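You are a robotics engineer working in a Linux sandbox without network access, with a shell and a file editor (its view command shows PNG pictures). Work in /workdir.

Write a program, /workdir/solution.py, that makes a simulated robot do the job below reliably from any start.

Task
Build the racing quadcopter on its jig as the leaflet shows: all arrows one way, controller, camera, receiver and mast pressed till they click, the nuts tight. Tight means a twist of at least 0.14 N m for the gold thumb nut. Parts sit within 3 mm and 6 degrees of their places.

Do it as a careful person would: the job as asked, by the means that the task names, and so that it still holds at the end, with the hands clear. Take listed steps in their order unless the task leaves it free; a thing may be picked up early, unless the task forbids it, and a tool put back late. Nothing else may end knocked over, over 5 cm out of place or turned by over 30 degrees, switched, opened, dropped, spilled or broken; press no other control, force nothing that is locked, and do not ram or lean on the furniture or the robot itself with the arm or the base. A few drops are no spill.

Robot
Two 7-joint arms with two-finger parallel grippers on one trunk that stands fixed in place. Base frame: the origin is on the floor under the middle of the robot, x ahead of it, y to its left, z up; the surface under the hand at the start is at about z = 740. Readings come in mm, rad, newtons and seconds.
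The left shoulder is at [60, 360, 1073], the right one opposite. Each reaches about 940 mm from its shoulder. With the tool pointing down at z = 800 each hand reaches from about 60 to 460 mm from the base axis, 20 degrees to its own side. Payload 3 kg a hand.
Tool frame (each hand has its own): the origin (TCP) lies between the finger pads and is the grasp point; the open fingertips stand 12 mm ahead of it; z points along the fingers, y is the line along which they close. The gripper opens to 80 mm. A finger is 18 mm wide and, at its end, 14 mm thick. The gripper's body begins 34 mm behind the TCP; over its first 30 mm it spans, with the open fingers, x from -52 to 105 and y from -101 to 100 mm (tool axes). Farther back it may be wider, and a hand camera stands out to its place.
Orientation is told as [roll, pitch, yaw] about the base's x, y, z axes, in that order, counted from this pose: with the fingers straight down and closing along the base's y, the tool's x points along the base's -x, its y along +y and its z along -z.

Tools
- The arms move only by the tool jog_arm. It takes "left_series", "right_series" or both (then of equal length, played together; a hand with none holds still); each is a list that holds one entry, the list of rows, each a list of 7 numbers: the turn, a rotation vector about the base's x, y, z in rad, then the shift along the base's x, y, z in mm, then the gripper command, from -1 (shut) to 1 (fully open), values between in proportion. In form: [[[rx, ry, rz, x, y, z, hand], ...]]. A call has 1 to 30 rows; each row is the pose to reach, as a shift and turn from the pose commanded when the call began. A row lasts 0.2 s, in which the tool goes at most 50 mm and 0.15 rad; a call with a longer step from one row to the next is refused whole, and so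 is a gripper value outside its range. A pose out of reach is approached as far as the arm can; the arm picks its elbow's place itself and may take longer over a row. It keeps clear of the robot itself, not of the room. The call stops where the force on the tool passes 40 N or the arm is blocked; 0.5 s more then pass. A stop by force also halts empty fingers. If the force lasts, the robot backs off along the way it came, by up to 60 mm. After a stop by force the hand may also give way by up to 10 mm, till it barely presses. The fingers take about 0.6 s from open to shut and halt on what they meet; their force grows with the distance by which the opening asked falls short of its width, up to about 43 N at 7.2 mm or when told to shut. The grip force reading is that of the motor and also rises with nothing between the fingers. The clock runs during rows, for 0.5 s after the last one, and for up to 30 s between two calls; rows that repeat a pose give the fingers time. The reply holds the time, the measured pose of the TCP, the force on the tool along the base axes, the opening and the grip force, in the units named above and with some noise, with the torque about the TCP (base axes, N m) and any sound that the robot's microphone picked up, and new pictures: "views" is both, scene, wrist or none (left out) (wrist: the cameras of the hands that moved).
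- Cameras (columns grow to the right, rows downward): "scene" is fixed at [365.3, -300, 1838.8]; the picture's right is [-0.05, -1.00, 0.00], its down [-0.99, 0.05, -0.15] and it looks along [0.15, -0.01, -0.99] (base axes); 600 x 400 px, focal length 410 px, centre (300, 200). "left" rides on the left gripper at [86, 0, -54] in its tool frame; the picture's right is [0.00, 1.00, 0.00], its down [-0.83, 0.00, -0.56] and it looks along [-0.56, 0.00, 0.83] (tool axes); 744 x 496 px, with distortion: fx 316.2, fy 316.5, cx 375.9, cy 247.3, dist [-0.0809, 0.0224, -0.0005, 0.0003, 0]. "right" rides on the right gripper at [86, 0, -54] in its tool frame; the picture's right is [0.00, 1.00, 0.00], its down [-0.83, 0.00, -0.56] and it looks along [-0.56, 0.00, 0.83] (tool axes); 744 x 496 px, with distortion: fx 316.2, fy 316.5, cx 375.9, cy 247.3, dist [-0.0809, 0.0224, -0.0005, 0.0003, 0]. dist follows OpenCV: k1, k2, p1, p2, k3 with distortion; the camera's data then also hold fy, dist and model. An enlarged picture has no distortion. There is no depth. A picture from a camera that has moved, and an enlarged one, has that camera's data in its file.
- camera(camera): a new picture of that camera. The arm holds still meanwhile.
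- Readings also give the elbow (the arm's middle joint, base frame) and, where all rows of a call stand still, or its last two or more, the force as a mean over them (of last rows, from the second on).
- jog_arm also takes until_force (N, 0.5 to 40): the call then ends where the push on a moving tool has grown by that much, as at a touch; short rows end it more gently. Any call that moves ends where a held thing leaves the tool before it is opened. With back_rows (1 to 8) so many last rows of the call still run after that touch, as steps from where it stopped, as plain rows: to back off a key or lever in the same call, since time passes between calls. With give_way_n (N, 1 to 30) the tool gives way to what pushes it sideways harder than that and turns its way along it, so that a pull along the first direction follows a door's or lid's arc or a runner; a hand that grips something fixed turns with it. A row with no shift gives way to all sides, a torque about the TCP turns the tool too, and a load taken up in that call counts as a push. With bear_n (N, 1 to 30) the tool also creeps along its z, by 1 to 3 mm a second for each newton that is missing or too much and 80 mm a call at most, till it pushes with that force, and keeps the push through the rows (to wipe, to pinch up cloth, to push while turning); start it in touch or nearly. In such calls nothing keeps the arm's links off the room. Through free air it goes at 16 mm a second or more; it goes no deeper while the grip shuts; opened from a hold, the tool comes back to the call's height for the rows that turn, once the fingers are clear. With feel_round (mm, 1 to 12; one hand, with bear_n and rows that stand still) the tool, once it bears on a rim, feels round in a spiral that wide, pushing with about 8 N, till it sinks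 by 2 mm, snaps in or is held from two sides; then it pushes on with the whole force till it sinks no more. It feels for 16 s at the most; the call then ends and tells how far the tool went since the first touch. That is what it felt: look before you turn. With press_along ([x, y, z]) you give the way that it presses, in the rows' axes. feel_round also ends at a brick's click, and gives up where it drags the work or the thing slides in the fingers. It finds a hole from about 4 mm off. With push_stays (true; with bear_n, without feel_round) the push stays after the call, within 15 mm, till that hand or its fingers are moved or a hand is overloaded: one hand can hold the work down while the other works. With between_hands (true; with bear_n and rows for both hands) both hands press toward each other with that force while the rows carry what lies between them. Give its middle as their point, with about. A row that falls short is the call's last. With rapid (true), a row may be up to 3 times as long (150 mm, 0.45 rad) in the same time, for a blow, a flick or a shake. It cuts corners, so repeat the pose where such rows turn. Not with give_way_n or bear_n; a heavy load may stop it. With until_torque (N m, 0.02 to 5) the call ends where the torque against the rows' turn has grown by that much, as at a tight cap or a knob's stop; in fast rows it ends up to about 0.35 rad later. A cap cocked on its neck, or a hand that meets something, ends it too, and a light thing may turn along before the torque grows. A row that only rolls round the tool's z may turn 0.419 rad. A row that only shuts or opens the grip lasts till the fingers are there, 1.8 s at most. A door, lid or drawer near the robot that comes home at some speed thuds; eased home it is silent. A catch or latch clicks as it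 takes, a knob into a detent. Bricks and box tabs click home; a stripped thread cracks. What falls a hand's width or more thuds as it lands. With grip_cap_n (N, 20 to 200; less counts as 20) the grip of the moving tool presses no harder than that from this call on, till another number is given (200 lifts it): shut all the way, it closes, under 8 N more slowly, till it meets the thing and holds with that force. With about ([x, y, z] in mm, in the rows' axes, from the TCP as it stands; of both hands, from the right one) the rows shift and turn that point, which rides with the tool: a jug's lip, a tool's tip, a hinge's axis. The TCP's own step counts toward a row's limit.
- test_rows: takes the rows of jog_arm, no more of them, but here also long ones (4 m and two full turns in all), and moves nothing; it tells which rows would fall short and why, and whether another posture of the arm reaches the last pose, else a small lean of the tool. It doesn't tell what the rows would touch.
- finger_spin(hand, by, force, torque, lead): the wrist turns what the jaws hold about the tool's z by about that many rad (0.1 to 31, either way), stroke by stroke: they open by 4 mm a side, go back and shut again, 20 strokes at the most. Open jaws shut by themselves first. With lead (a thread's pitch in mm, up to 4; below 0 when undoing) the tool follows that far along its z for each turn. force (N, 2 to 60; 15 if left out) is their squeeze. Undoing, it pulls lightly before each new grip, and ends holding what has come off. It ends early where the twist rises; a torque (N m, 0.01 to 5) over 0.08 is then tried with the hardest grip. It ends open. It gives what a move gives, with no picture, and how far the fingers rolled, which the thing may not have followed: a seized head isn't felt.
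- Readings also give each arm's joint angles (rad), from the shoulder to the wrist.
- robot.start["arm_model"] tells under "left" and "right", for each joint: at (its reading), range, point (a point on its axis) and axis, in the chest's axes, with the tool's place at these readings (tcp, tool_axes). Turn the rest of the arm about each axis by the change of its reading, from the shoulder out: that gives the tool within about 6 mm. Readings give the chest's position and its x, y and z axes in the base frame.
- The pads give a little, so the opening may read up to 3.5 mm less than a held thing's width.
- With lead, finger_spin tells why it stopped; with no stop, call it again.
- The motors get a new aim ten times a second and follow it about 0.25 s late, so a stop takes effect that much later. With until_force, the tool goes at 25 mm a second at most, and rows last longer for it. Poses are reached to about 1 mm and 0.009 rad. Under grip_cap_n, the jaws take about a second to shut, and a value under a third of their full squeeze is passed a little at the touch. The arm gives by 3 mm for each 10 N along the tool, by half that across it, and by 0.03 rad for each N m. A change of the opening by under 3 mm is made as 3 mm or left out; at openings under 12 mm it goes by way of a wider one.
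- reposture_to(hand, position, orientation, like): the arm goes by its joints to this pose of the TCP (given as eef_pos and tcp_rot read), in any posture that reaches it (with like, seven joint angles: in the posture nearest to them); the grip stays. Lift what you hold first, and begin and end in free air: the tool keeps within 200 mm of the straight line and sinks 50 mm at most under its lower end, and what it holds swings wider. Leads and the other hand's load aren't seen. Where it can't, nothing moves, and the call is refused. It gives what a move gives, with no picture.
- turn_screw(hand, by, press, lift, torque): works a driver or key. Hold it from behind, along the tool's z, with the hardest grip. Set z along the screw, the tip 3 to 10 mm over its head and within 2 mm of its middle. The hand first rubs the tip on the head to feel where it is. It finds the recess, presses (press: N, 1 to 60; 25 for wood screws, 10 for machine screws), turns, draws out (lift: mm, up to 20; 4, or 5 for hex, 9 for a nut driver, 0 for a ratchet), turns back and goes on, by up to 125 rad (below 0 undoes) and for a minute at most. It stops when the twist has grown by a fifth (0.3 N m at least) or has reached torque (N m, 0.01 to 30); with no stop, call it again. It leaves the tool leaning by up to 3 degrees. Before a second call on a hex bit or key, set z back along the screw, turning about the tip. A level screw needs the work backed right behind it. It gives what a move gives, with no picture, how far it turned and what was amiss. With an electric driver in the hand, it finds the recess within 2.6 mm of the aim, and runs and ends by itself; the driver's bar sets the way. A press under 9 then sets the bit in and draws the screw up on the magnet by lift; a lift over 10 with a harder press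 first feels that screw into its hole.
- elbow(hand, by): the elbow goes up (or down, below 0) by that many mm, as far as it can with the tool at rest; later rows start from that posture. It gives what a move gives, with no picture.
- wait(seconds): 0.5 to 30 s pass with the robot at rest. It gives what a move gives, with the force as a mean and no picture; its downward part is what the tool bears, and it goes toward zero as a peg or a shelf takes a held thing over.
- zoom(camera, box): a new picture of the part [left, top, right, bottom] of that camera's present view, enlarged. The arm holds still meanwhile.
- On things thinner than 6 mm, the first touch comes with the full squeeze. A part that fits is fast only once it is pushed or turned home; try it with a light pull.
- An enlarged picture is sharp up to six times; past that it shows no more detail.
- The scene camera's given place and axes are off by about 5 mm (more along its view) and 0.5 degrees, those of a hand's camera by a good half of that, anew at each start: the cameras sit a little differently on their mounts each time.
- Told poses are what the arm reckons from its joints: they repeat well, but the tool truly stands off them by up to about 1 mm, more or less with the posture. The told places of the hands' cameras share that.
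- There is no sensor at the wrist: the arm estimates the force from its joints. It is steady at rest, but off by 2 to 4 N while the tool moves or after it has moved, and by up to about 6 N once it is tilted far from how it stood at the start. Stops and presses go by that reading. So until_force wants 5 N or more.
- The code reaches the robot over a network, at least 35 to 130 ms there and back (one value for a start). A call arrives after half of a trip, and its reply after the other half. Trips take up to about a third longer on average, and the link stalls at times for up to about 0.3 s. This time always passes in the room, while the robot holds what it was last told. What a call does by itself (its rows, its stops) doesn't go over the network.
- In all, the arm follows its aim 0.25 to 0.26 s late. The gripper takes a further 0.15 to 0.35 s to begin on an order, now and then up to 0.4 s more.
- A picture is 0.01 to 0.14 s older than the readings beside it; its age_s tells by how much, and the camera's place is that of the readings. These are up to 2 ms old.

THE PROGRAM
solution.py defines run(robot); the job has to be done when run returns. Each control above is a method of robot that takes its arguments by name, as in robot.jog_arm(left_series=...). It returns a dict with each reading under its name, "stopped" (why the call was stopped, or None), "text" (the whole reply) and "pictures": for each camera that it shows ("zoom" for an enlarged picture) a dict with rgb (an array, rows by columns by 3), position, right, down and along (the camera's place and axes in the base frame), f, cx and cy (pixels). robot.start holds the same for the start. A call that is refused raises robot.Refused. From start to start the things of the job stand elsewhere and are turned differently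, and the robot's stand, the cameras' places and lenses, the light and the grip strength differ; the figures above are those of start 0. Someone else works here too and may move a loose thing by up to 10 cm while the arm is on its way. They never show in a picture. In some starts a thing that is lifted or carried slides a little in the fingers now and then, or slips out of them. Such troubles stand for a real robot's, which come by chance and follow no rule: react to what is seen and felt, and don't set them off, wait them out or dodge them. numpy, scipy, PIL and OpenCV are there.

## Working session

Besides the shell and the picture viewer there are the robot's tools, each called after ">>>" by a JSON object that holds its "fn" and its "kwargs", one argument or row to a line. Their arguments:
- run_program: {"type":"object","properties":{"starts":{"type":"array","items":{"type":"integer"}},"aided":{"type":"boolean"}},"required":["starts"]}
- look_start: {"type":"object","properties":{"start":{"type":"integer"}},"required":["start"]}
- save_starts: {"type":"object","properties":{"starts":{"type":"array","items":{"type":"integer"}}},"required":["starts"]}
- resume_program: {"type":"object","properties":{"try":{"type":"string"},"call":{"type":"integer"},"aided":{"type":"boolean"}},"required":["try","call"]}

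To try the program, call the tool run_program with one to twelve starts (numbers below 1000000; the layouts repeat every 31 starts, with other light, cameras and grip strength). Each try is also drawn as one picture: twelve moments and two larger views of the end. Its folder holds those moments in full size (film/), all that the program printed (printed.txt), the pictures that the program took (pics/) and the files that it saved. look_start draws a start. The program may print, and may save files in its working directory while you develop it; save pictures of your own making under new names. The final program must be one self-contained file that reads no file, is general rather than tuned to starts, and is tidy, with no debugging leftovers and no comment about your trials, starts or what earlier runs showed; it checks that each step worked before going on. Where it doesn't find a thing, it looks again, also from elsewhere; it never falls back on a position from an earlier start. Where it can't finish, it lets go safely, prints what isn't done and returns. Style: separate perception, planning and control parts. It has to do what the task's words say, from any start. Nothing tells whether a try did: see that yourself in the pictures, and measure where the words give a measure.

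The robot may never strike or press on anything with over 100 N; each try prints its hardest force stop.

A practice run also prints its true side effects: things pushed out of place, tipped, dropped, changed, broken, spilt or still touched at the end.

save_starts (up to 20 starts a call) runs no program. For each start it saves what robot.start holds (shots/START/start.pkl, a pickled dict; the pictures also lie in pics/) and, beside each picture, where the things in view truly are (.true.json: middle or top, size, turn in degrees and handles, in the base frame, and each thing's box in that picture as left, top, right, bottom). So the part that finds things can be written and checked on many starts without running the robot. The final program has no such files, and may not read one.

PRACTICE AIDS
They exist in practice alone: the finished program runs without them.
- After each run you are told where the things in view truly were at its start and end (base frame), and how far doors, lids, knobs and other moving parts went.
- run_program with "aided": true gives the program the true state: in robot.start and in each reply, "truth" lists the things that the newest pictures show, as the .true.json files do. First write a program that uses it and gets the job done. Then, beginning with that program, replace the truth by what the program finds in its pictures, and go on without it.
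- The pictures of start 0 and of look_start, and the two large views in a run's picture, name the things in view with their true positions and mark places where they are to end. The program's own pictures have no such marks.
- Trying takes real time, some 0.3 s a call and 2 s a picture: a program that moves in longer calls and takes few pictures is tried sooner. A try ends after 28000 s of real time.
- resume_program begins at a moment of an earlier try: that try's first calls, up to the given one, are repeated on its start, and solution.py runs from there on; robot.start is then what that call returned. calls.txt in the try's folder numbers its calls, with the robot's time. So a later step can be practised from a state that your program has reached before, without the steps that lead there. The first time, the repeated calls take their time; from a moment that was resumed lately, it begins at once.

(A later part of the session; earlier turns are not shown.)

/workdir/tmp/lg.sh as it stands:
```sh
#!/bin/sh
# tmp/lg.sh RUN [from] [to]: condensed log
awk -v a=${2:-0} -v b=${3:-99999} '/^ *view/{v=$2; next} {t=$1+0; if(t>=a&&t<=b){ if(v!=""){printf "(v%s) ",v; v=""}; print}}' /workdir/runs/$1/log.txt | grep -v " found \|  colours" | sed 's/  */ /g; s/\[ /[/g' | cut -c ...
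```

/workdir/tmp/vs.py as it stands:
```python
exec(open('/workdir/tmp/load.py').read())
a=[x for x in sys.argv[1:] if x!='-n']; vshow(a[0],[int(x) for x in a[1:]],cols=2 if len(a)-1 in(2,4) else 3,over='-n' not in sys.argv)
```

View /workdir/tmp/o.png

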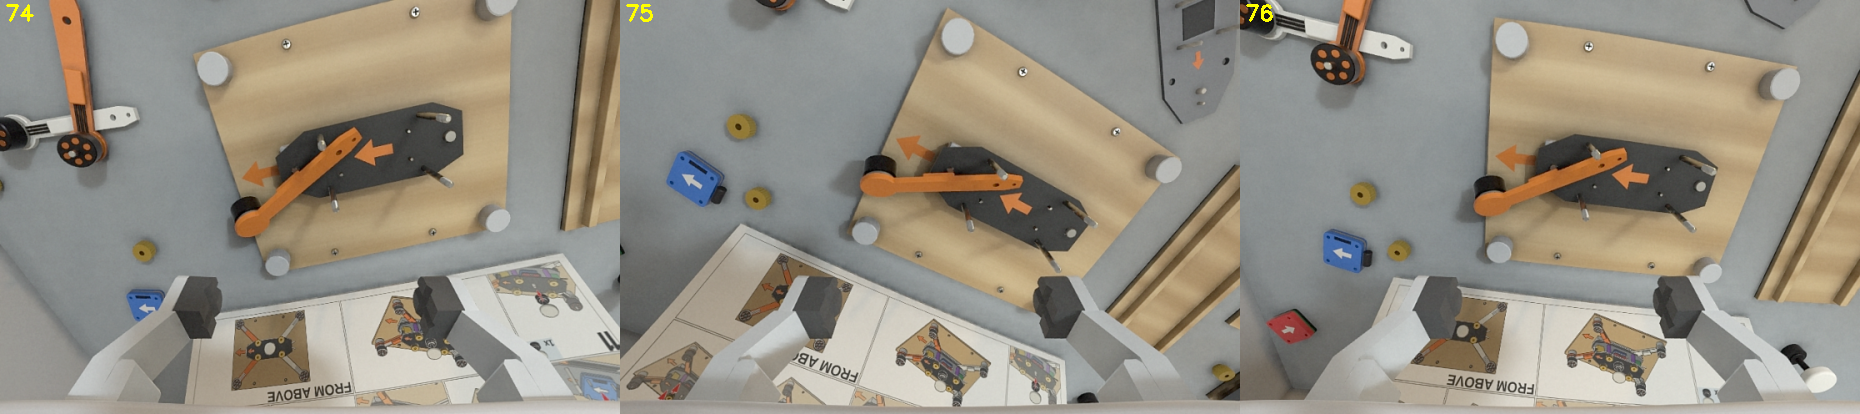

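```bash
cd /workdir && export OMP_NUM_THREADS=1 && cat src/g_*.py | sed -n 4,90p; W=150 tmp/lg.sh 030_start172 505 620 | grep -v "close\|held\|gripped\|build" | head -30;  W=150 tmp/lg.sh 030_start174 125 200 | grep -v "close\|held\|gripped\|build" | head -20; grep -i -h "refus" runs/030_start17[24]/calls.txt | cut -c1-420 | head -3
```

```text
WRIST_REACH = 710.0
BALL = unit(np.array([p for p in itertools.product((-1, -0.4, 0.4, 1), repeat=3) if np.abs(p).max() == 1]
                     + [*np.eye(3), *-np.eye(3)]))
BALL_RADII = np.array([85, 85, 58, 58, 50, 52, 54, 70, 66, 58, 54, 65, 65, 50.0])
BALL_SWAYS = np.array([1, 1, 0.5, 0.5, 0.1, 0.1, 0.1, 1, 1, 0.8, 0.6, 0, 0, 0])  # how much each one moves with the elbow


class Arm:
    """Of the seven joints, the third one swivels the elbow; it is chosen, and the other six follow from the tool's pose."""

    def __init__(self, start, side):
        self.side, model = side, start["arm_model"][side]
        frame, origin = np.array(start["chest axes"]), np.array(start["chest position"])
        self.rest, self.limits = np.array(model["at"]), np.array(model["range"])
        points, axes = np.array(model["point"]) @ frame + origin, unit(np.array(model["axis"]) @ frame)
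        self.tool = shift(*np.array(model["tcp"]) @ frame + origin)
        self.tool[:3, :3] = Rotation.from_matrix((np.array(model["tool_axes"]) @ frame).T).as_matrix()
        self.shoulder, self.sense, wrist = points[0], np.sign(axes[0, 2]), apply(inverse(self.tool), points[5])
        self.wrist_behind, self.wrist_aside = -wrist[2], norm(wrist[:2])
        self.lines = np.stack([np.c_[points, np.ones(7)], np.c_[axes, np.zeros(7)]], -1)
        self.twists = np.zeros((7, 4, 4))
        self.twists[:, :3, :3] = np.cross(axes[:, None], np.eye(3)[None]).transpose(0, 2, 1)
        self.twists[:, :3, 3] = np.cross(points, axes)
        self.squares = self.twists @ self.twists

    def forward(self, joints):
        """The tool's pose, and each joint's place and axis; also for many postures at once."""
        angles = (joints - self.rest)[..., None, None]
        links = np.eye(4) + np.sin(angles) * self.twists + (1 - np.cos(angles)) * self.squares
        for k in range(1, 7):
            links[..., k, :, :] = links[..., k - 1, :, :] @ links[..., k, :, :]
        lines = links @ self.lines
        return links[..., 6, :, :] @ self.tool, lines[..., :3, 0], lines[..., :3, 1]

    def track(self, joints, pose):
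        """The joints near these that reach the pose with the same swivel, or None."""
        for _ in range(25):
            tool, points, axes = self.forward(joints)
            spin = cv2.Rodrigues(pose[:3, :3] @ tool[:3, :3].T)[0].ravel()
            miss = np.concatenate([(pose[:3, 3] - tool[:3, 3]) / 1000, spin])
            if norm(miss[:3]) < 2e-4 and norm(spin) < 1e-3:
                return joints
            slopes = np.vstack([cross(axes, tool[:3, 3] - points).T / 1000, axes.T]) * [1, 1, 0, 1, 1, 1, 1]
            change = slopes.T @ np.linalg.solve(slopes @ slopes.T + 1e-5 * np.eye(6), miss)
            joints = joints + change * min(1, 0.5 / np.abs(change).max())
        return None

    def stretch(self, pose):
        """How far from the shoulder the wrist is at the least, with the tool in this pose."""
        x, y, z = (self.shoulder - pose[:3, 3]) @ pose[:3, :3]
        return math.hypot(z + self.wrist_behind, math.hypot(x, y) - self.wrist_aside)

    def posture(self, pose, swivel=0.0):
        """The joints that reach the pose with the elbow up, or None."""
        if self.stretch(pose) > WRIST_REACH:
            return None
        behind = pose[:3, 3] - self.wrist_behind * pose[:3, 2] - self.shoulder
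        joints = np.array([np.arctan2(behind[1], behind[0]) * self.sense - 0.8 * swivel, 0.5, swivel, 1.6, 0, 1.04, 0])
        tool, _, axes = self.forward(joints)
        joints[6] = np.arctan2(cross(tool[:3, 1], pose[:3, 1]) @ axes[6], tool[:3, 1] @ pose[:3, 1])
        joints = self.track(joints, pose)
        if joints is not None:
            joints[6] = self.limits[6].mean() + wrap(joints[6] - self.limits[6].mean())
        return joints

    def slack(self, joints):
        """How far (rad) the joints are from the ends of their ranges; below zero also when the arm is too stretched."""
        stretch = norm(self.forward(joints)[1][5] - self.shoulder) - WRIST_REACH
        return min((joints - self.limits[:, 0]).min(), (self.limits[:, 1] - joints).min()) - max(stretch, 0) / 10

    def balls(self, postures):
        """For each posture, the middles of the balls that cover the arm from the elbow on; the last three cover the hand."""
        tools, points, axes = self.forward(postures)
        elbow, wrist, flange, beside = points[:, 3], points[:, 5], points[:, 6], 72 * axes[:, 5] * self.sense
        middles = [elbow + 45 * axes[:, 3], elbow - 45 * axes[:, 3], wrist, wrist + beside]
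        middles += [flange - height * tools[:, :3, 2] for height in (20, 85, 150)]
        middles += [elbow + share * (wrist - elbow) + aside * beside
                    for share, aside in ((0.2, 0), (0.4, 0.2), (0.6, 0.7), (0.8, 1))]
        return np.concatenate([np.stack(middles, 1), placed(tools, np.array([(0, -55, -60), (0, 55, -60), (65, 0, -60)]))], 1)
 511.5 inspect camera 0.06 [-5.89 -5.48 -0.2 -0.03 0.03 3.85]
 511.5 not there camera [341. -202. 749.]
 511.5 find again camera [341. -202. 749.]
(v63) 524.1 stock gone [] missing ['camera']
 530.6 refused left [374. -84. 789.] [284. -268. 789.]
 533.1 travel left True [322. -225. 791.] [284. -268. 789.]
 535.2 refused left [322. -225. 806.] [280. -269. 787.]
 536.2 travel left True [319. -228. 804.] [280. -269. 787.]
 546.1 inspect camera 0.96 [0.04 0.44 0.03 0.01 0. 0.01]
 547.8 take camera right relay [4. 0. 14.] 1.45 [319.29 -251.74 754.35] 15 24 267
 556.4 set down camera [331.71 -241.32 748.78] 15 24
 569.6 refused left [374. -84. 789.] [284. -267. 789.]
 572.2 travel left True [322. -225. 790.] [284. -267. 789.]
 574.2 refused left [322. -225. 805.] [280. -269. 787.]
 575.2 travel left True [320. -227. 804.] [280. -269. 787.]
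 585.2 inspect camera 0.96 [-0.13 -0.41 0.02 0. 0. 0.01]
 586.9 take camera right relay [4. 0. 14.] 1.45 [319.16 -252.15 754.35] 15 24 267
 596.3 set down camera [481.82 -171.56 748.63] 15 -6
 609.7 inspect camera 0.95 [-0.2 -0.07 0.12 0.01 0.01 -0.93]
 611.2 take camera right relay [4. 0. 14.] 2.28 [465.11 -174.31 756.12] 49 174 322
(v18) 129.2 dropped bottom plate [469. 152. 882.]
 129.2 find again bottom plate [469. 152. 740.]
(v21) 139.6 stock gone [] missing ['bottom plate']
 149.8 refused right [380. -380. 990.] [177. 169. 862.]
 158.5 travel right True [211. 148. 866.] [177. 169. 862.]
 165.9 inspect bottom plate 0.04 [-4.74 3.06 -0.04 -0.39 -1. -1.39]
 165.9 not there bottom plate [208. 131. 781.]
 165.9 find again bottom plate [208. 131. 781.]
(v25) 173.9 stock gone [] missing ['bottom plate']
(v27) 189.0 stock gone [] missing ['bottom plate']
 199.7 inspect bottom plate 0.83 [4.28 3.65 -0.77 -106.67 142.79 -16.2 ]
```

```bash
cd /workdir && export OMP_NUM_THREADS=1 && grep "found bottom" runs/030_start174/log.txt | cut -c1-80; python3 tmp/vs.py 030_start174 19 20 22 25
```

```text
  33.8 found bottom plate [764.  59. 781.] 0.7 0
 139.6 found bottom plate [208. 131. 781.] 0.61 93
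 173.9 found bottom plate [493. 107. 770.] 0.52 84
 173.9 found bottom plate [502. 240. 813.] 0.52 44
 189.0 found bottom plate [467. 150. 767.] 0.67 95
```

```bash
cd /workdir && ls && cat build.py && wc -l src/*.py && cat solution.py | head -5
```

```text
__pycache__
bak
build.py
dev.py
devlog.py
pics
runs
shots
solution.py
src
start0
tmp
worlds
xlib.py
"""Makes the self-contained solution.py from src/."""
import glob,re,sys
HEAD='''"""Builds the racing quadcopter on its jig.

The hand cameras find the jig and the parts by laying known shapes over their pictures. Each part is then looked at from
close by, picked up, measured in the fingers, lined up over its pins and lowered; it is pressed till it clicks or run down
its thread till it is tight where the leaflet says so. Parts that are in the way, fallen over or too far off are first
moved to free spots, and parts that go missing are searched for.

The file is laid out as: geometry, the kit, the world, perception, planning, control.
"""
'''
parts=[]
for f in sorted(glob.glob('/workdir/src/[a-y]_*.py')):
    parts.append(''.join(l for l in open(f) if not l.rstrip().endswith('#dev')).strip('\n'))
text=HEAD+'\n\n\n'.join(parts).replace('SEATS[:LIMIT]','SEATS')+'\n'
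assert not re.search(r'(?<![.\w])log[(.]|LIMIT|#dev',text)
compile(text,'solution.py','exec')
open(sys.argv[1] if sys.argv[1:] else '/workdir/solution.py','w').write(text)
print(len(text.splitlines()),'lines;',sum(len(l)>130 for l in text.splitlines()),'over 130')
   279 src/a_geometry.py
   202 src/b_models.py
   157 src/c_world.py
   239 src/d_vision.py
   425 src/e_detect.py
   197 src/f_sense.py
    83 src/g_arm.py
   137 src/h_route.py
   236 src/i_grasp.py
   179 src/j_tactics.py
   134 src/k_hand.py
   242 src/l_rig.py
   333 src/m_job.py
  2843 total
exec(open('/workdir/dev.py').read())
```

```bash
cd /workdir && cp -r src bak/src_ctx13_start && python3 build.py && cat src/a_geometry.py src/b_models.py
```

```text
2833 lines; 11 over 130
import contextlib
import copy
import functools
import itertools
import math
from collections import Counter, namedtuple

import cv2
import numpy as np
from scipy.ndimage import distance_transform_edt
from scipy.sparse.csgraph import dijkstra
from scipy.spatial import ConvexHull
from scipy.spatial.transform import Rotation

# =====================================================================================
# Geometry (mm and rad; a pose is a 4 x 4 matrix)
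# =====================================================================================

DEG = np.pi / 180
UP = np.array([0.0, 0.0, 1.0])


def shift(x=0.0, y=0.0, z=0.0):
    pose = np.eye(4)
    pose[:3, 3] = x, y, z
    return pose


def turn(x=0.0, y=0.0, z=0.0):
    """The pose of a rotation vector."""
    pose = np.eye(4)
    pose[:3, :3] = cv2.Rodrigues(np.array([x, y, z], float))[0]
    return pose


def motion(step):
    """The pose of six numbers: a shift, then a rotation vector."""
    pose = turn(*step[3:6])
    pose[:3, 3] = step[:3]
    return pose


def flat(x, y, z, yaw):
    return motion([x, y, z, 0, 0, yaw])


def inverse(pose):
    back = np.eye(4)
    back[:3, :3] = pose[:3, :3].T
    back[:3, 3] = -pose[:3, :3].T @ pose[:3, 3]
    return back


def apply(pose, points):
    return np.asarray(points, float) @ pose[:3, :3].T + pose[:3, 3]


def placed(poses, points):
    """The points in each of many poses."""
    return (poses[:, :3, :3] @ points.T + poses[:, :3, 3:]).transpose(0, 2, 1)


def raised(pose, height):
    return shift(z=height) @ pose


def moved(pose, step):
    """The pose shifted, and turned about its own origin, along the base's axes."""
    result = turn(*step[3:6]) @ pose
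    result[:3, 3] = pose[:3, 3] + step[:3]
    return result


def step_between(start, end):
    """The step for which moved(start, step) is end."""
    spin = Rotation.from_matrix(end[:3, :3] @ start[:3, :3].T).as_rotvec()
    return np.r_[end[:3, 3] - start[:3, 3], spin]


def yaw_of(pose):
    return np.arctan2(pose[1, 0], pose[0, 0])


def heading_of(tool):
    """How far a tool that points down is turned about the upright."""
    return np.arctan2(-tool[0, 1], tool[1, 1])


def tilt_of(pose):
    return np.arccos(np.clip(pose[2, 2], -1, 1))


def wrap(angle):
    return (angle + np.pi) % (2 * np.pi) - np.pi


def norm(vectors):
    vectors = np.asarray(vectors, float)
    return np.sqrt(np.einsum("...k,...k->...", vectors, vectors))


def unit(vectors):
    return vectors / (norm(vectors)[..., None] + 1e-12)


def cross(a, b):
    """The cross product; quicker than numpy's on small arrays."""
    a, b = np.asarray(a).T, np.asarray(b).T
    return np.array([a[1] * b[2] - a[2] * b[1], a[2] * b[0] - a[0] * b[2], a[0] * b[1] - a[1] * b[0]]).T


def circle(x, y, radius, corners=None):
    angles = np.linspace(0, 2 * np.pi, corners or (24 if radius < 5.5 else 40), endpoint=False)
    return np.c_[x + radius * np.cos(angles), y + radius * np.sin(angles)]


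def mirrored(half):
    """A closed outline from its half on the +y side."""
    return np.array(list(half) + [(x, -y) for x, y in half[::-1] if y != 0], float)


def at_height(outline, z):
    return np.c_[outline, np.full(len(outline), float(z))]


def prism(outline, low, high):
    return np.vstack([at_height(outline, low), at_height(outline, high)])


def box(x0, x1, y0, y1, z0, z1):
    return np.array(list(itertools.product((x0, x1), (y0, y1), (z0, z1))), float)


def lathe(x, y, *profile):
    """An upright round solid from its (radius, height) pairs."""
    corners = len(circle(0, 0, profile[0][0]))
    return np.vstack([at_height(circle(x, y, radius, corners), z) for radius, z in profile])


def cylinder(x, y, radius, low, high):
    return lathe(x, y, (radius, low), (radius, high))


def rod(start, end, radius):
    start, end = np.array(start, float), np.array(end, float)
    way = unit(end - start)
    side = unit(np.cross(way, UP))
    ring = circle(0, 0, radius) @ np.array([side, np.cross(way, side)])
    return np.vstack([start + ring, end + ring])


def rounded_box(x0, x1, y0, y1, z0, z1, radius):
    ball = unit(np.array([p for p in itertools.product((0, 0.45, 1), repeat=3) if max(p) == 1]))
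    inner = box(x0 + radius, x1 - radius, y0 + radius, y1 - radius, z0 + radius, z1 - radius)
    return np.vstack([corner + radius * ball * out for corner, out in zip(inner, box(-1, 1, -1, 1, -1, 1))])


def lowest(shape, pose):
    return apply(pose, shape.corners)[:, 2].min()


class Solid:
    """A convex solid, as its bounding planes."""

    def __init__(self, corners):
        self.corners = corners
        self.hull = ConvexHull(corners)
        self.planes = np.unique(self.hull.equations.round(4), axis=0)
        self.middle = (corners.min(0) + corners.max(0)) / 2
        self.radius = norm(corners - self.middle).max()
        self.rims = corners
        if len(corners) <= 16:
            pairs = corners[np.array(list(itertools.combinations(range(len(corners)), 2)))]
            self.rims = np.vstack([corners] + [pairs[:, 0] + share * (pairs[:, 1] - pairs[:, 0]) for share in (0.3, 0.7)])

    def gaps(self, points):
        """A lower bound of each point's distance; below zero inside."""
        return (points @ self.planes[:, :3].T + self.planes[:, 3]).max(1)

    def skin(self, spacing):
        """Points all over the solid's surface, about that far apart."""
        points = [self.corners]
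        for a, b, c in self.corners[self.hull.simplices]:
            count = int(max(norm(a - b), norm(b - c), norm(c - a)) / spacing * 2) + 1
            u, v = np.array([(i, j) for i in range(count + 1) for j in range(count + 1 - i)]).T[..., None] / count
            points.append(a + u * (b - a) + v * (c - a))
        points = np.vstack(points)
        return points[np.unique(np.round(points / spacing), axis=0, return_index=True)[1]]

    def heights(self, pose, places):
        """How low and how high the solid, in that pose, reaches over each place; low is above high beside it."""
        normals = self.planes[:, :3] @ pose[:3, :3].T
        room = (normals @ pose[:3, 3] - self.planes[:, 3]) - places @ normals[:, :2].T
        rise = np.where(np.abs(normals[:, 2]) < 1e-4, 1e-4, normals[:, 2])
        return (room[:, rise < 0] / rise[rise < 0]).max(1), (room[:, rise > 0] / rise[rise > 0]).min(1)

    def hides(self, points, eye, grown):
        """Which points the solid, grown by that much, hides from the eye."""
        rays = eye - points
        share = np.clip(((self.middle - points) * rays).sum(1) / (rays * rays).sum(1), 0, 1)
        hidden = norm(points + share[:, None] * rays - self.middle) < self.radius + max(grown, 0)
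        if hidden.any():
            height = points[hidden] @ self.planes[:, :3].T + self.planes[:, 3] - grown
            slope = rays[hidden] @ self.planes[:, :3].T
            cut = -height / np.where(np.abs(slope) < 1e-9, 1e-9, slope)
            enter = np.where(slope <= -1e-9, cut, 0).max(1)
            leave = np.where(slope > -1e-9, cut, 1).min(1)
            hidden[hidden] = np.maximum(enter, 0) < leave
        return hidden


class Shape:
    """A rigid thing: convex solids, and outlines (holes, prints) that face up in its own frame, or down if at height 0.

    Both come as (colour, corners); the colour is None where it tells nothing.
    """

    def __init__(self, solids, marks=(), spacing=1.0):
        self.colours = [colour for colour, _ in solids]
        self.solids = [Solid(corners) for _, corners in solids]
        self.marks = list(marks)
        self.corners = np.vstack([corners for _, corners in list(solids) + self.marks])
        ends, sides, first = [], [], 0
        for solid in self.solids:
            normals = solid.hull.equations[:, :3]
            for face, (triangle, others) in enumerate(zip(solid.hull.simplices, solid.hull.neighbors)):
                for k, other in enumerate(others):
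                    if face < other and normals[face] @ normals[other] < 0.99999:
                        ends.append(first + np.delete(triangle, k))
                        sides.append((normals[face], normals[other]))
            first += len(solid.corners)
        for _, mark in marks:
            ends += [first + np.array([k, (k + 1) % len(mark)]) for k in range(len(mark))]
            sides += [(UP, UP) if mark[0, 2] else (-UP, -UP)] * len(mark)
            first += len(mark)
        ends, sides = np.array(ends), np.array(sides)
        lengths = norm(self.corners[ends[:, 1]] - self.corners[ends[:, 0]])
        counts = np.maximum(1, np.round(lengths / spacing)).astype(int)
        edge = np.repeat(np.arange(len(ends)), counts)
        self.ends, self.sides, self.lengths = ends[edge], sides[edge], (lengths / counts)[edge]
        self.share = np.concatenate([(np.arange(n) + 0.5) / n for n in counts])[:, None]
        start, end = self.corners[self.ends[:, 0]], self.corners[self.ends[:, 1]]
        self.points, self.tangents = start + self.share * (end - start), unit(end - start)
        bend = (self.sides[:, 0] * self.sides[:, 1]).sum(1)
        self.sharp = (bend < 0.5) | (bend == 1)
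        self.middle = (self.corners.min(0) + self.corners.max(0)) / 2
        self.radius = norm(self.corners - self.middle).max()

    def hides(self, points, eye, grown=-0.05):
        hidden = np.zeros(len(points), bool)
        for solid in self.solids:
            hidden[~hidden] = solid.hides(points[~hidden], eye, grown)
        return hidden

    def edges_seen(self, eye, most):
        """Indices of up to so many edge points that show from the eye (given in the shape's frame)."""
        facing = np.einsum("nkj,nj->nk", self.sides, eye - self.points) > 0
        seen = np.flatnonzero((facing[:, 0] != facing[:, 1]) | (facing[:, 0] & self.sharp))
        run = np.cumsum(self.lengths[seen])
        seen = seen[np.unique(np.searchsorted(run, np.linspace(0, run[-1], most, endpoint=False)))]
        return seen[~self.hides(self.points[seen], eye)]

    def gaps(self, points):
        return np.min([solid.gaps(points) for solid in self.solids], axis=0)

    def relief(self, pose, pitch=1.0):
        """The shape from above, on a grid: its first cell, and each cell's top, solid (or -1) and that solid's foot."""
        corners = apply(pose, self.corners)[:, :2] / pitch
        first = np.floor(corners.min(0)).astype(int) - 1
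        size = np.ceil(corners.max(0)).astype(int) + 2 - first
        top, foot, owner = np.full(size, -np.inf, np.float32), np.zeros(size, np.float32), np.full(size, -1)
        for index, solid in enumerate(self.solids):
            span = apply(pose, solid.corners)[:, :2] / pitch - first
            cells = np.mgrid[tuple(slice(int(a), int(b) + 2) for a, b in zip(span.min(0), span.max(0)))].reshape(2, -1)
            low, high = solid.heights(pose, (cells.T + first) * pitch)
            above = (low <= high) & (high > top[tuple(cells)])
            cells = tuple(cells[:, above])
            top[cells], foot[cells], owner[cells] = high[above], low[above], index
        return first, top, owner, foot
# =====================================================================================
# The kit. A part's frame has its origin on the underside, x along the arrow and z up.
# =====================================================================================

def arrow(x, length, z):
    half = [(x - length / 2, 0.13 * length), (x, 0.13 * length), (x, 0.35 * length), (x + length / 2, 0)]
    return at_height(mirrored(half), z)


def hole(x, y, radius, z):
    return None, at_height(circle(x, y, radius), z)


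def pin(x, y, radius, low, high, bevel, run=None):
    return lathe(x, y, (radius, low), (radius, high - (run or bevel)), (radius - bevel, high))


def four(x, y):
    return [(x, y), (x, -y), (-x, y), (-x, -y)]


def block(half_x, half_y, bevel, low, high):
    half = [(-half_x, half_y - bevel), (bevel - half_x, half_y), (half_x - bevel, half_y), (half_x, half_y - bevel)]
    return prism(mirrored(half), low, high)


def motor_arm(colour):
    """The origin is at the hole for the stud, and the motor lies along x."""
    return Shape([(colour, prism(mirrored([(-21, 5), (-8, 8.5), (84, 7.1)]), 0, 5)),
                  (colour, cylinder(96, 0, 15.5, 0, 5)), (colour, rounded_box(34, 60, -5.8, 5.8, 3, 10, 1.2)),
                  ("black", box(60, 83, -3.9, 3.9, 4, 6.6)), (None, cylinder(96, 0, 12, 5, 10)),
                  ("black", pin(96, 0, 13.9, 10, 24, 0.8)), (None, pin(96, 0, 2.5, 24, 34, 0.5))],
                 [hole(0, 0, 2.7, 5), hole(-15, 0, 1.75, 5)] + [hole(96 + x, y, 2.55, 24) for x, y in circle(0, 0, 8.5, 6)])


STUDS = four(40, 22)
POSTS = four(15.25, 15.25)
PLATE = prism(mirrored([(-75, 18), (-52, 29), (52, 29), (80, 14)]), 0, 3)
BOARD = mirrored([(-20.5, 16.5), (-19.33, 19.33), (-16.5, 20.5), (16.5, 20.5), (19.33, 19.33), (20.5, 16.5)])
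STUD_HOLES = [hole(x, y, 2.8, 3) for x, y in STUDS]
KEY_HOLES = [hole(-5, 0, 2.7, 0), hole(5.5, 0, 1.7, 0)]

SHAPES = {
    "jig": Shape(
        [("wood", box(-124.3, 124.3, -106.3, 106.3, 0, 6)), (None, box(-71.75, 74.65, -19.8, 19.8, 6, 17.6)),
         (None, pin(-63, 0, 4.9, 17.6, 24.9, 0.8)), (None, pin(65.9, 0, 3, 17.6, 24.9, 0.8))]
        + [(None, cylinder(x, y, 11.75, 6, 20.6)) for x, y in four(107.5, 89.6)],
        [("orange", arrow(99.8, 35.8, 6))], spacing=2),
    "rack": Shape(
        [("wood", box(-130, 130, -57.5, 57.5, 0, 5))]
        + [("wood", box(-130, 130, y - 4, y + 4, 5, 15)) for y in (-39.5, 39.5)], spacing=3),
    "peg strip": Shape(
        [("wood", box(-80, 80, -16, 16, 0, 5.5))] + [(None, cylinder(x, 0, 2.2, 5.5, 16)) for x in (-60, -20, 20, 60)],
        spacing=2),
    "leaflet": Shape(
        [("white", np.array([(x, y, z) for y in (-210, 210) for x, z in ((0, 0), (131, 266.5), (132, 266), (1, 0))])),
         (None, np.array([(x, y, z) for y in (-209, 209) for x, z in ((2, 0), (62, 120), (165, 0))]))], spacing=5),
    "bottom plate": Shape(
        [("black", PLATE)] + [(None, pin(x, y, 2.5, 3, 52.4, 1, 1.2)) for x, y in STUDS]
        + [(None, pin(x, y, 1.4, 3, 7.6, 0.5)) for x, y in four(29.39, 11.39)],
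        [("orange", arrow(0, 32.2, 3.15)), hole(-63, 0, 5.25, 3), hole(66, 0, 3.25, 3)]),
    "orange arm": motor_arm("orange"),
    "white arm": motor_arm("white"),
    "deck plate": Shape(
        [("grey", PLATE)] + [(None, pin(x, y, 1.5, 3, 22.4, 0.6, 1.2)) for x, y in POSTS]
        + [(None, pin(x, 0, radius, 3, 8, 0.6)) for x, radius in ((-64, 2.5), (-53.5, 1.5), (56, 2.5), (66.5, 1.5))],
        [("orange", arrow(31, 14.1, 3.1)), ("black", at_height(mirrored([(-11.5, 11.5), (11.5, 11.5)]), 3.2))]
        + STUD_HOLES),
    "power board": Shape(
        [("blue", prism(BOARD, 0, 9)), ("black", rod((-25, -9, 4.5), (-25, 9, 4.5), 4.35))],
        [("white", arrow(0, 20.1, 9)), ("black", at_height([(-9, -15), (9, -15), (9, -19), (-9, -19)], 9))]
        + [hole(x, y, 1.9, 9) for x, y in POSTS]),
    "controller": Shape(
        [("red", prism(BOARD, 4.3, 10)), ("black", prism(BOARD, 0, 4.3))],
        [("white", arrow(0, 20.1, 10))] + [hole(x, y, 1.9, 10) for x, y in POSTS]),
    "receiver": Shape(
        [("green", rounded_box(-10.9, 10.9, -9.4, 9.4, 6.4, 16, 1.4)), ("green", block(10.7, 9.2, 0.8, 0, 6.4))]
        + [("black", rod((-10.9, 5.2 * side, 11.7), (-26.8, 10.9 * side, 15.4), 1.3)) for side in (1, -1)],
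        KEY_HOLES),
    "camera": Shape(
        [("yellow", rounded_box(-11, 11, -9.5, 9.5, 5.5, 24, 2.1)), ("yellow", block(10.9, 9.4, 1.2, 0, 5.5)),
         ("black", apply(shift(0, 0, 14.5) @ turn(0, np.pi / 2, 0), pin(0, 0, 6.9, 11, 20, 1)))], KEY_HOLES),
    "standoff": Shape([("purple", cylinder(0, 0, 6, 0, 30))], [hole(0, 0, 2.9, 30)]),
    "top plate": Shape(
        [("black", PLATE), (None, pin(0, 0, 4, 3, 12.2, 1))], [("orange", arrow(64, 22.2, 3.1))] + STUD_HOLES),
    "nut": Shape([("yellow", cylinder(0, 0, 10.3, 3, 12)), (None, cylinder(0, 0, 7.3, 0, 3))],
                 [hole(0, 0, 2.8, z) for z in (12, 0)] * 3),  # the hole counts thrice, as the knurled rim tells little
    "mast": Shape(
        [("white", lathe(0, 0, (19, 36), (19, 41), (18.6, 42.5), (17.5, 43.6), (16, 44))),
         ("black", cylinder(0, 0, 14, 0, 9.5)), ("black", cylinder(0, 0, 8.6, 9.5, 12.2)),
         ("black", cylinder(0, 0, 4, 12.2, 36))]),
}


def alike(kind, other_kind):
    return SHAPES[kind].colours[0] == SHAPES[other_kind].colours[0] or "plate" in kind and "plate" in other_kind


ROUND = ("standoff", "nut", "mast")
SIDES = [(0, 1, 0), (0, -1, 0)]
FALLEN = {  # the directions, in a part's frame, that can point down when it does not stand upright
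    "bottom plate": [(0, 0, 1), (0, 1, 0.09), (0, -1, 0.09)], "deck plate": [(0, 0.25, 1), (0, -0.25, 1)],
    "top plate": [(0, 0.2, 1), (0, -0.2, 1)], "orange arm": [(-0.07, 1, 0.08), (-0.07, -1, 0.08)],
    "white arm": [(-0.07, 1, 0.08), (-0.07, -1, 0.08)], "power board": [(0, 0, 1), (1, 0, 0)] + SIDES,
    "controller": [(0, 0, 1), (1, 0, 0), (-1, 0, 0)] + SIDES, "receiver": SIDES + [(0, 0, 1), (1, 0, 0)],
    "camera": SIDES + [(0, 0, 1), (-1, 0, 0)], "standoff": [(0, 1, 0)], "nut": [(0, 0, 1), (0, 1, 0)],
    "mast": [(0, 1, -0.14), (0, 0, 1)]}


@functools.cache
def rests(kind):
    """The poses in which a thing can lie on a level top, its middle over the origin; upright comes first."""
    shape, poses = SHAPES[kind], []
    for down in unit(np.array([-UP] + FALLEN.get(kind, []), float)):
        axis = np.cross(down, -UP)
        pose = turn(*(unit(axis) if axis.any() else np.array([1.0, 0, 0])) * np.arccos(-down[2]))
        middle = apply(pose, shape.middle)
        poses.append(shift(-middle[0], -middle[1], -lowest(shape, pose)) @ pose)
    return poses


def rest_of(kind, pose):
    """The number of the rest that this pose is nearest to."""
    if kind in ROUND:
        return int(np.argmin([abs(rest[2, 2] - pose[2, 2]) for rest in rests(kind)]))
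    return int(np.argmax([rest[2, :3] @ pose[2, :3] for rest in rests(kind)]))


TOOL_DOWN = np.diag([-1.0, 1.0, -1.0, 1.0])
FULLY_OPEN = 80.0


def finger_solids(width):
    """The two fingers, that far apart, in the tool's frame: pads, tips and their slanted stems."""
    side = [(-8.55, -5.3), (8.55, -5.3), (8.55, 9.85), (6.2, 12), (-6.2, 12), (-8.55, 9.85)]
    stem = [(8.55, 8.1, -5.3), (8.55, 15.6, -5.3), (10.6, 25.05, -22.5), (10.6, 17.4, -22.5)]
    finger = [np.array([(x, y, z) for x, z in side for y in faces]) for faces in ((-0.1, 9.45), (9.45, 14.3))]
    finger.append(np.array([(sign * x, y, z) for sign in (1, -1) for x, y, z in stem]))
    return [apply(turn(z=angle) @ shift(y=width / 2), solid) for angle in (0, np.pi) for solid in finger]


def palm_solids(width):
    """The rest of the hand: the fingers' roots, the body, the box and the camera on it, and the flange."""
    roots = [apply(turn(z=angle) @ shift(y=width / 2), box(-10.6, 10.6, 11, 26, -34, -22.5)) for angle in (0, np.pi)]
    body = np.vstack([box(-21, 21, -101, 101, -36, -34), box(-32, 32, -104, 104, -100, -60)])
    return roots + [body, box(-53, -26, -16, 16, -84, -46), box(26, 106, -22, 22, -85, -58),
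                    box(72, 106, -16, 16, -60, -43), cylinder(0, 0, 48, -160, -88)]


@functools.lru_cache(maxsize=8)
def hand_shape(width):
    return Shape([(None, solid) for solid in finger_solids(width) + palm_solids(width)[:3]], spacing=50)


# A seat: where a part belongs in the jig's frame, how far above that its holes meet the pins, and how it is made fast.
Seat = namedtuple("Seat", "kind pose entry fastening", defaults=[None])
ARM_SEATS = [Seat("orange arm" if x > 0 else "white arm", flat(x, y, 21, np.arctan2(np.sign(y), np.sign(x))), 49.4)
             for x, y in STUDS]
SEATS = ([Seat("bottom plate", shift(z=18), 7)] + ARM_SEATS
         + [Seat("deck plate", shift(z=26), 44.4), Seat("power board", shift(z=30), 18.4),
            Seat("controller", shift(z=39.1), 9.3, "click"), Seat("receiver", shift(-59, 0, 29), 5, "click"),
            Seat("camera", shift(61, 0, 29), 5, "click")]
         + [Seat("standoff", shift(x, y, 29), 41.4) for x, y in STUDS] + [Seat("top plate", shift(z=59), 11.4)]
         + [Seat("nut", shift(x, y, 62), 8.4, "thread") for x, y in STUDS] + [Seat("mast", shift(z=62), 9.2, "click")])
KIT = Counter(seat.kind for seat in SEATS)

# A pinch: a point between two faces, the line across them (None if the part is round there), their distance,
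# how far past the point the fingertips should and must reach, and a cost. Those under 1 are firm enough for fitting.
# In a skew pinch the pads do not lie flat on faces, so the part may turn between them.
Pinch = namedtuple("Pinch", "point axis width sink least cost skew", defaults=[False])
ALONG, ACROSS = (1, 0, 0), (0, 1, 0)


def edge_pinches(*places):
    return [Pinch((x, 0, 1.5), ACROSS, 58, 4, 0.8, abs(x) / 40) for x in places]


MOTOR_PINCH = Pinch((96, 0, 17), None, 27.8, 5, 2, 2)
ARM_PINCHES = [Pinch((46, 0, 2.5), ACROSS, 15.4, 4, 1, 0), Pinch((30, 0, 2.5), ACROSS, 15.8, 4, 1, 0.5),
               Pinch((62, 0, 2.5), ACROSS, 14.9, 4, 1, 0.6), MOTOR_PINCH,
               Pinch((47, 0, 5), (0, 0, 1), 10, 5, 0, 3), Pinch((72, 0, 3.3), (0, 0, 1), 6.6, 5, 0, 3.5)]
BOARD_PINCHES = [Pinch((0, 0, 5), ACROSS, 41, 4, 1, 0), Pinch((0, 0, 5), (0, 0, 1), 10, 5, 1, 2)] + [
    Pinch((0, 0, 5), (1, y, 0), 54.7, 4, 1, 3) for y in (1, -1)]
PINCHES = {
    "bottom plate": edge_pinches(0, 9, -9) + [Pinch((x, 0, 42), ACROSS, 49, 6, 2, 2) for x in (40, -40)]
    + [Pinch((x, y, 40), None, 5, 6, 3, 4) for x, y in STUDS],
    "deck plate": edge_pinches(0, 10, -10, 25, -25) + [Pinch((0, 0, 14), (1, y, 0), 46.1, 5, 2, 3) for y in (1, -1)]
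    + [Pinch((0, y, 14), ALONG, 33.5, 5, 2, 2.5) for y in (15.25, -15.25)]
    + [Pinch((x, 0, 14), ACROSS, 33.5, 5, 2, 2.5) for x in (15.25, -15.25)],
    "top plate": edge_pinches(0, 12, -12, 25, -25, 38, -38) + [Pinch((0, 0, 8), None, 8, 4, 2, 2.5)],
    "orange arm": ARM_PINCHES, "white arm": ARM_PINCHES,
    "power board": BOARD_PINCHES + [Pinch((-4.4, 0, 4.5), ALONG, 49.9, 4, 2, 1.5)],
    "controller": BOARD_PINCHES + [Pinch((0, 0, 5), ALONG, 41, 4, 1, 0.2)],
    "receiver": [Pinch((0, 0, 9), ACROSS, 18.8, 5, 2, 0), Pinch((0, 0, 8), (0, 0, 1), 16, 5, 2, 1)],
    "camera": [Pinch((0, 0, 14.5), ACROSS, 19, 5, 2, 0), Pinch((4.5, 0, 14.5), ALONG, 31, 8, 3, 1),
               Pinch((0, 0, 12), (0, 0, 1), 24, 6, 2, 1)],
    "standoff": [Pinch((0, 0, 24), None, 12, 5, 2.5, 0), Pinch((0, 0, 6), None, 12, 5, 2.5, 1),
                 Pinch((0, 0, 15), (0, 0, 1), 30, 5, 2.5, 1)],
    "nut": [Pinch((0, 0, 7.5), None, 20.2, 5, 2.5, 0), Pinch((0, 0, 6), (0, 0, 1), 12, 5, 2.5, 1)],
    "mast": [Pinch((0, 0, 38.5), None, 38, 6, 2.5, 0), Pinch((0, 0, 5), None, 28, 5, 2.5, 1.5),
             Pinch((0, 0, 22), (0, 0, 1), 44, 5, 2.5, 2)],
}
```

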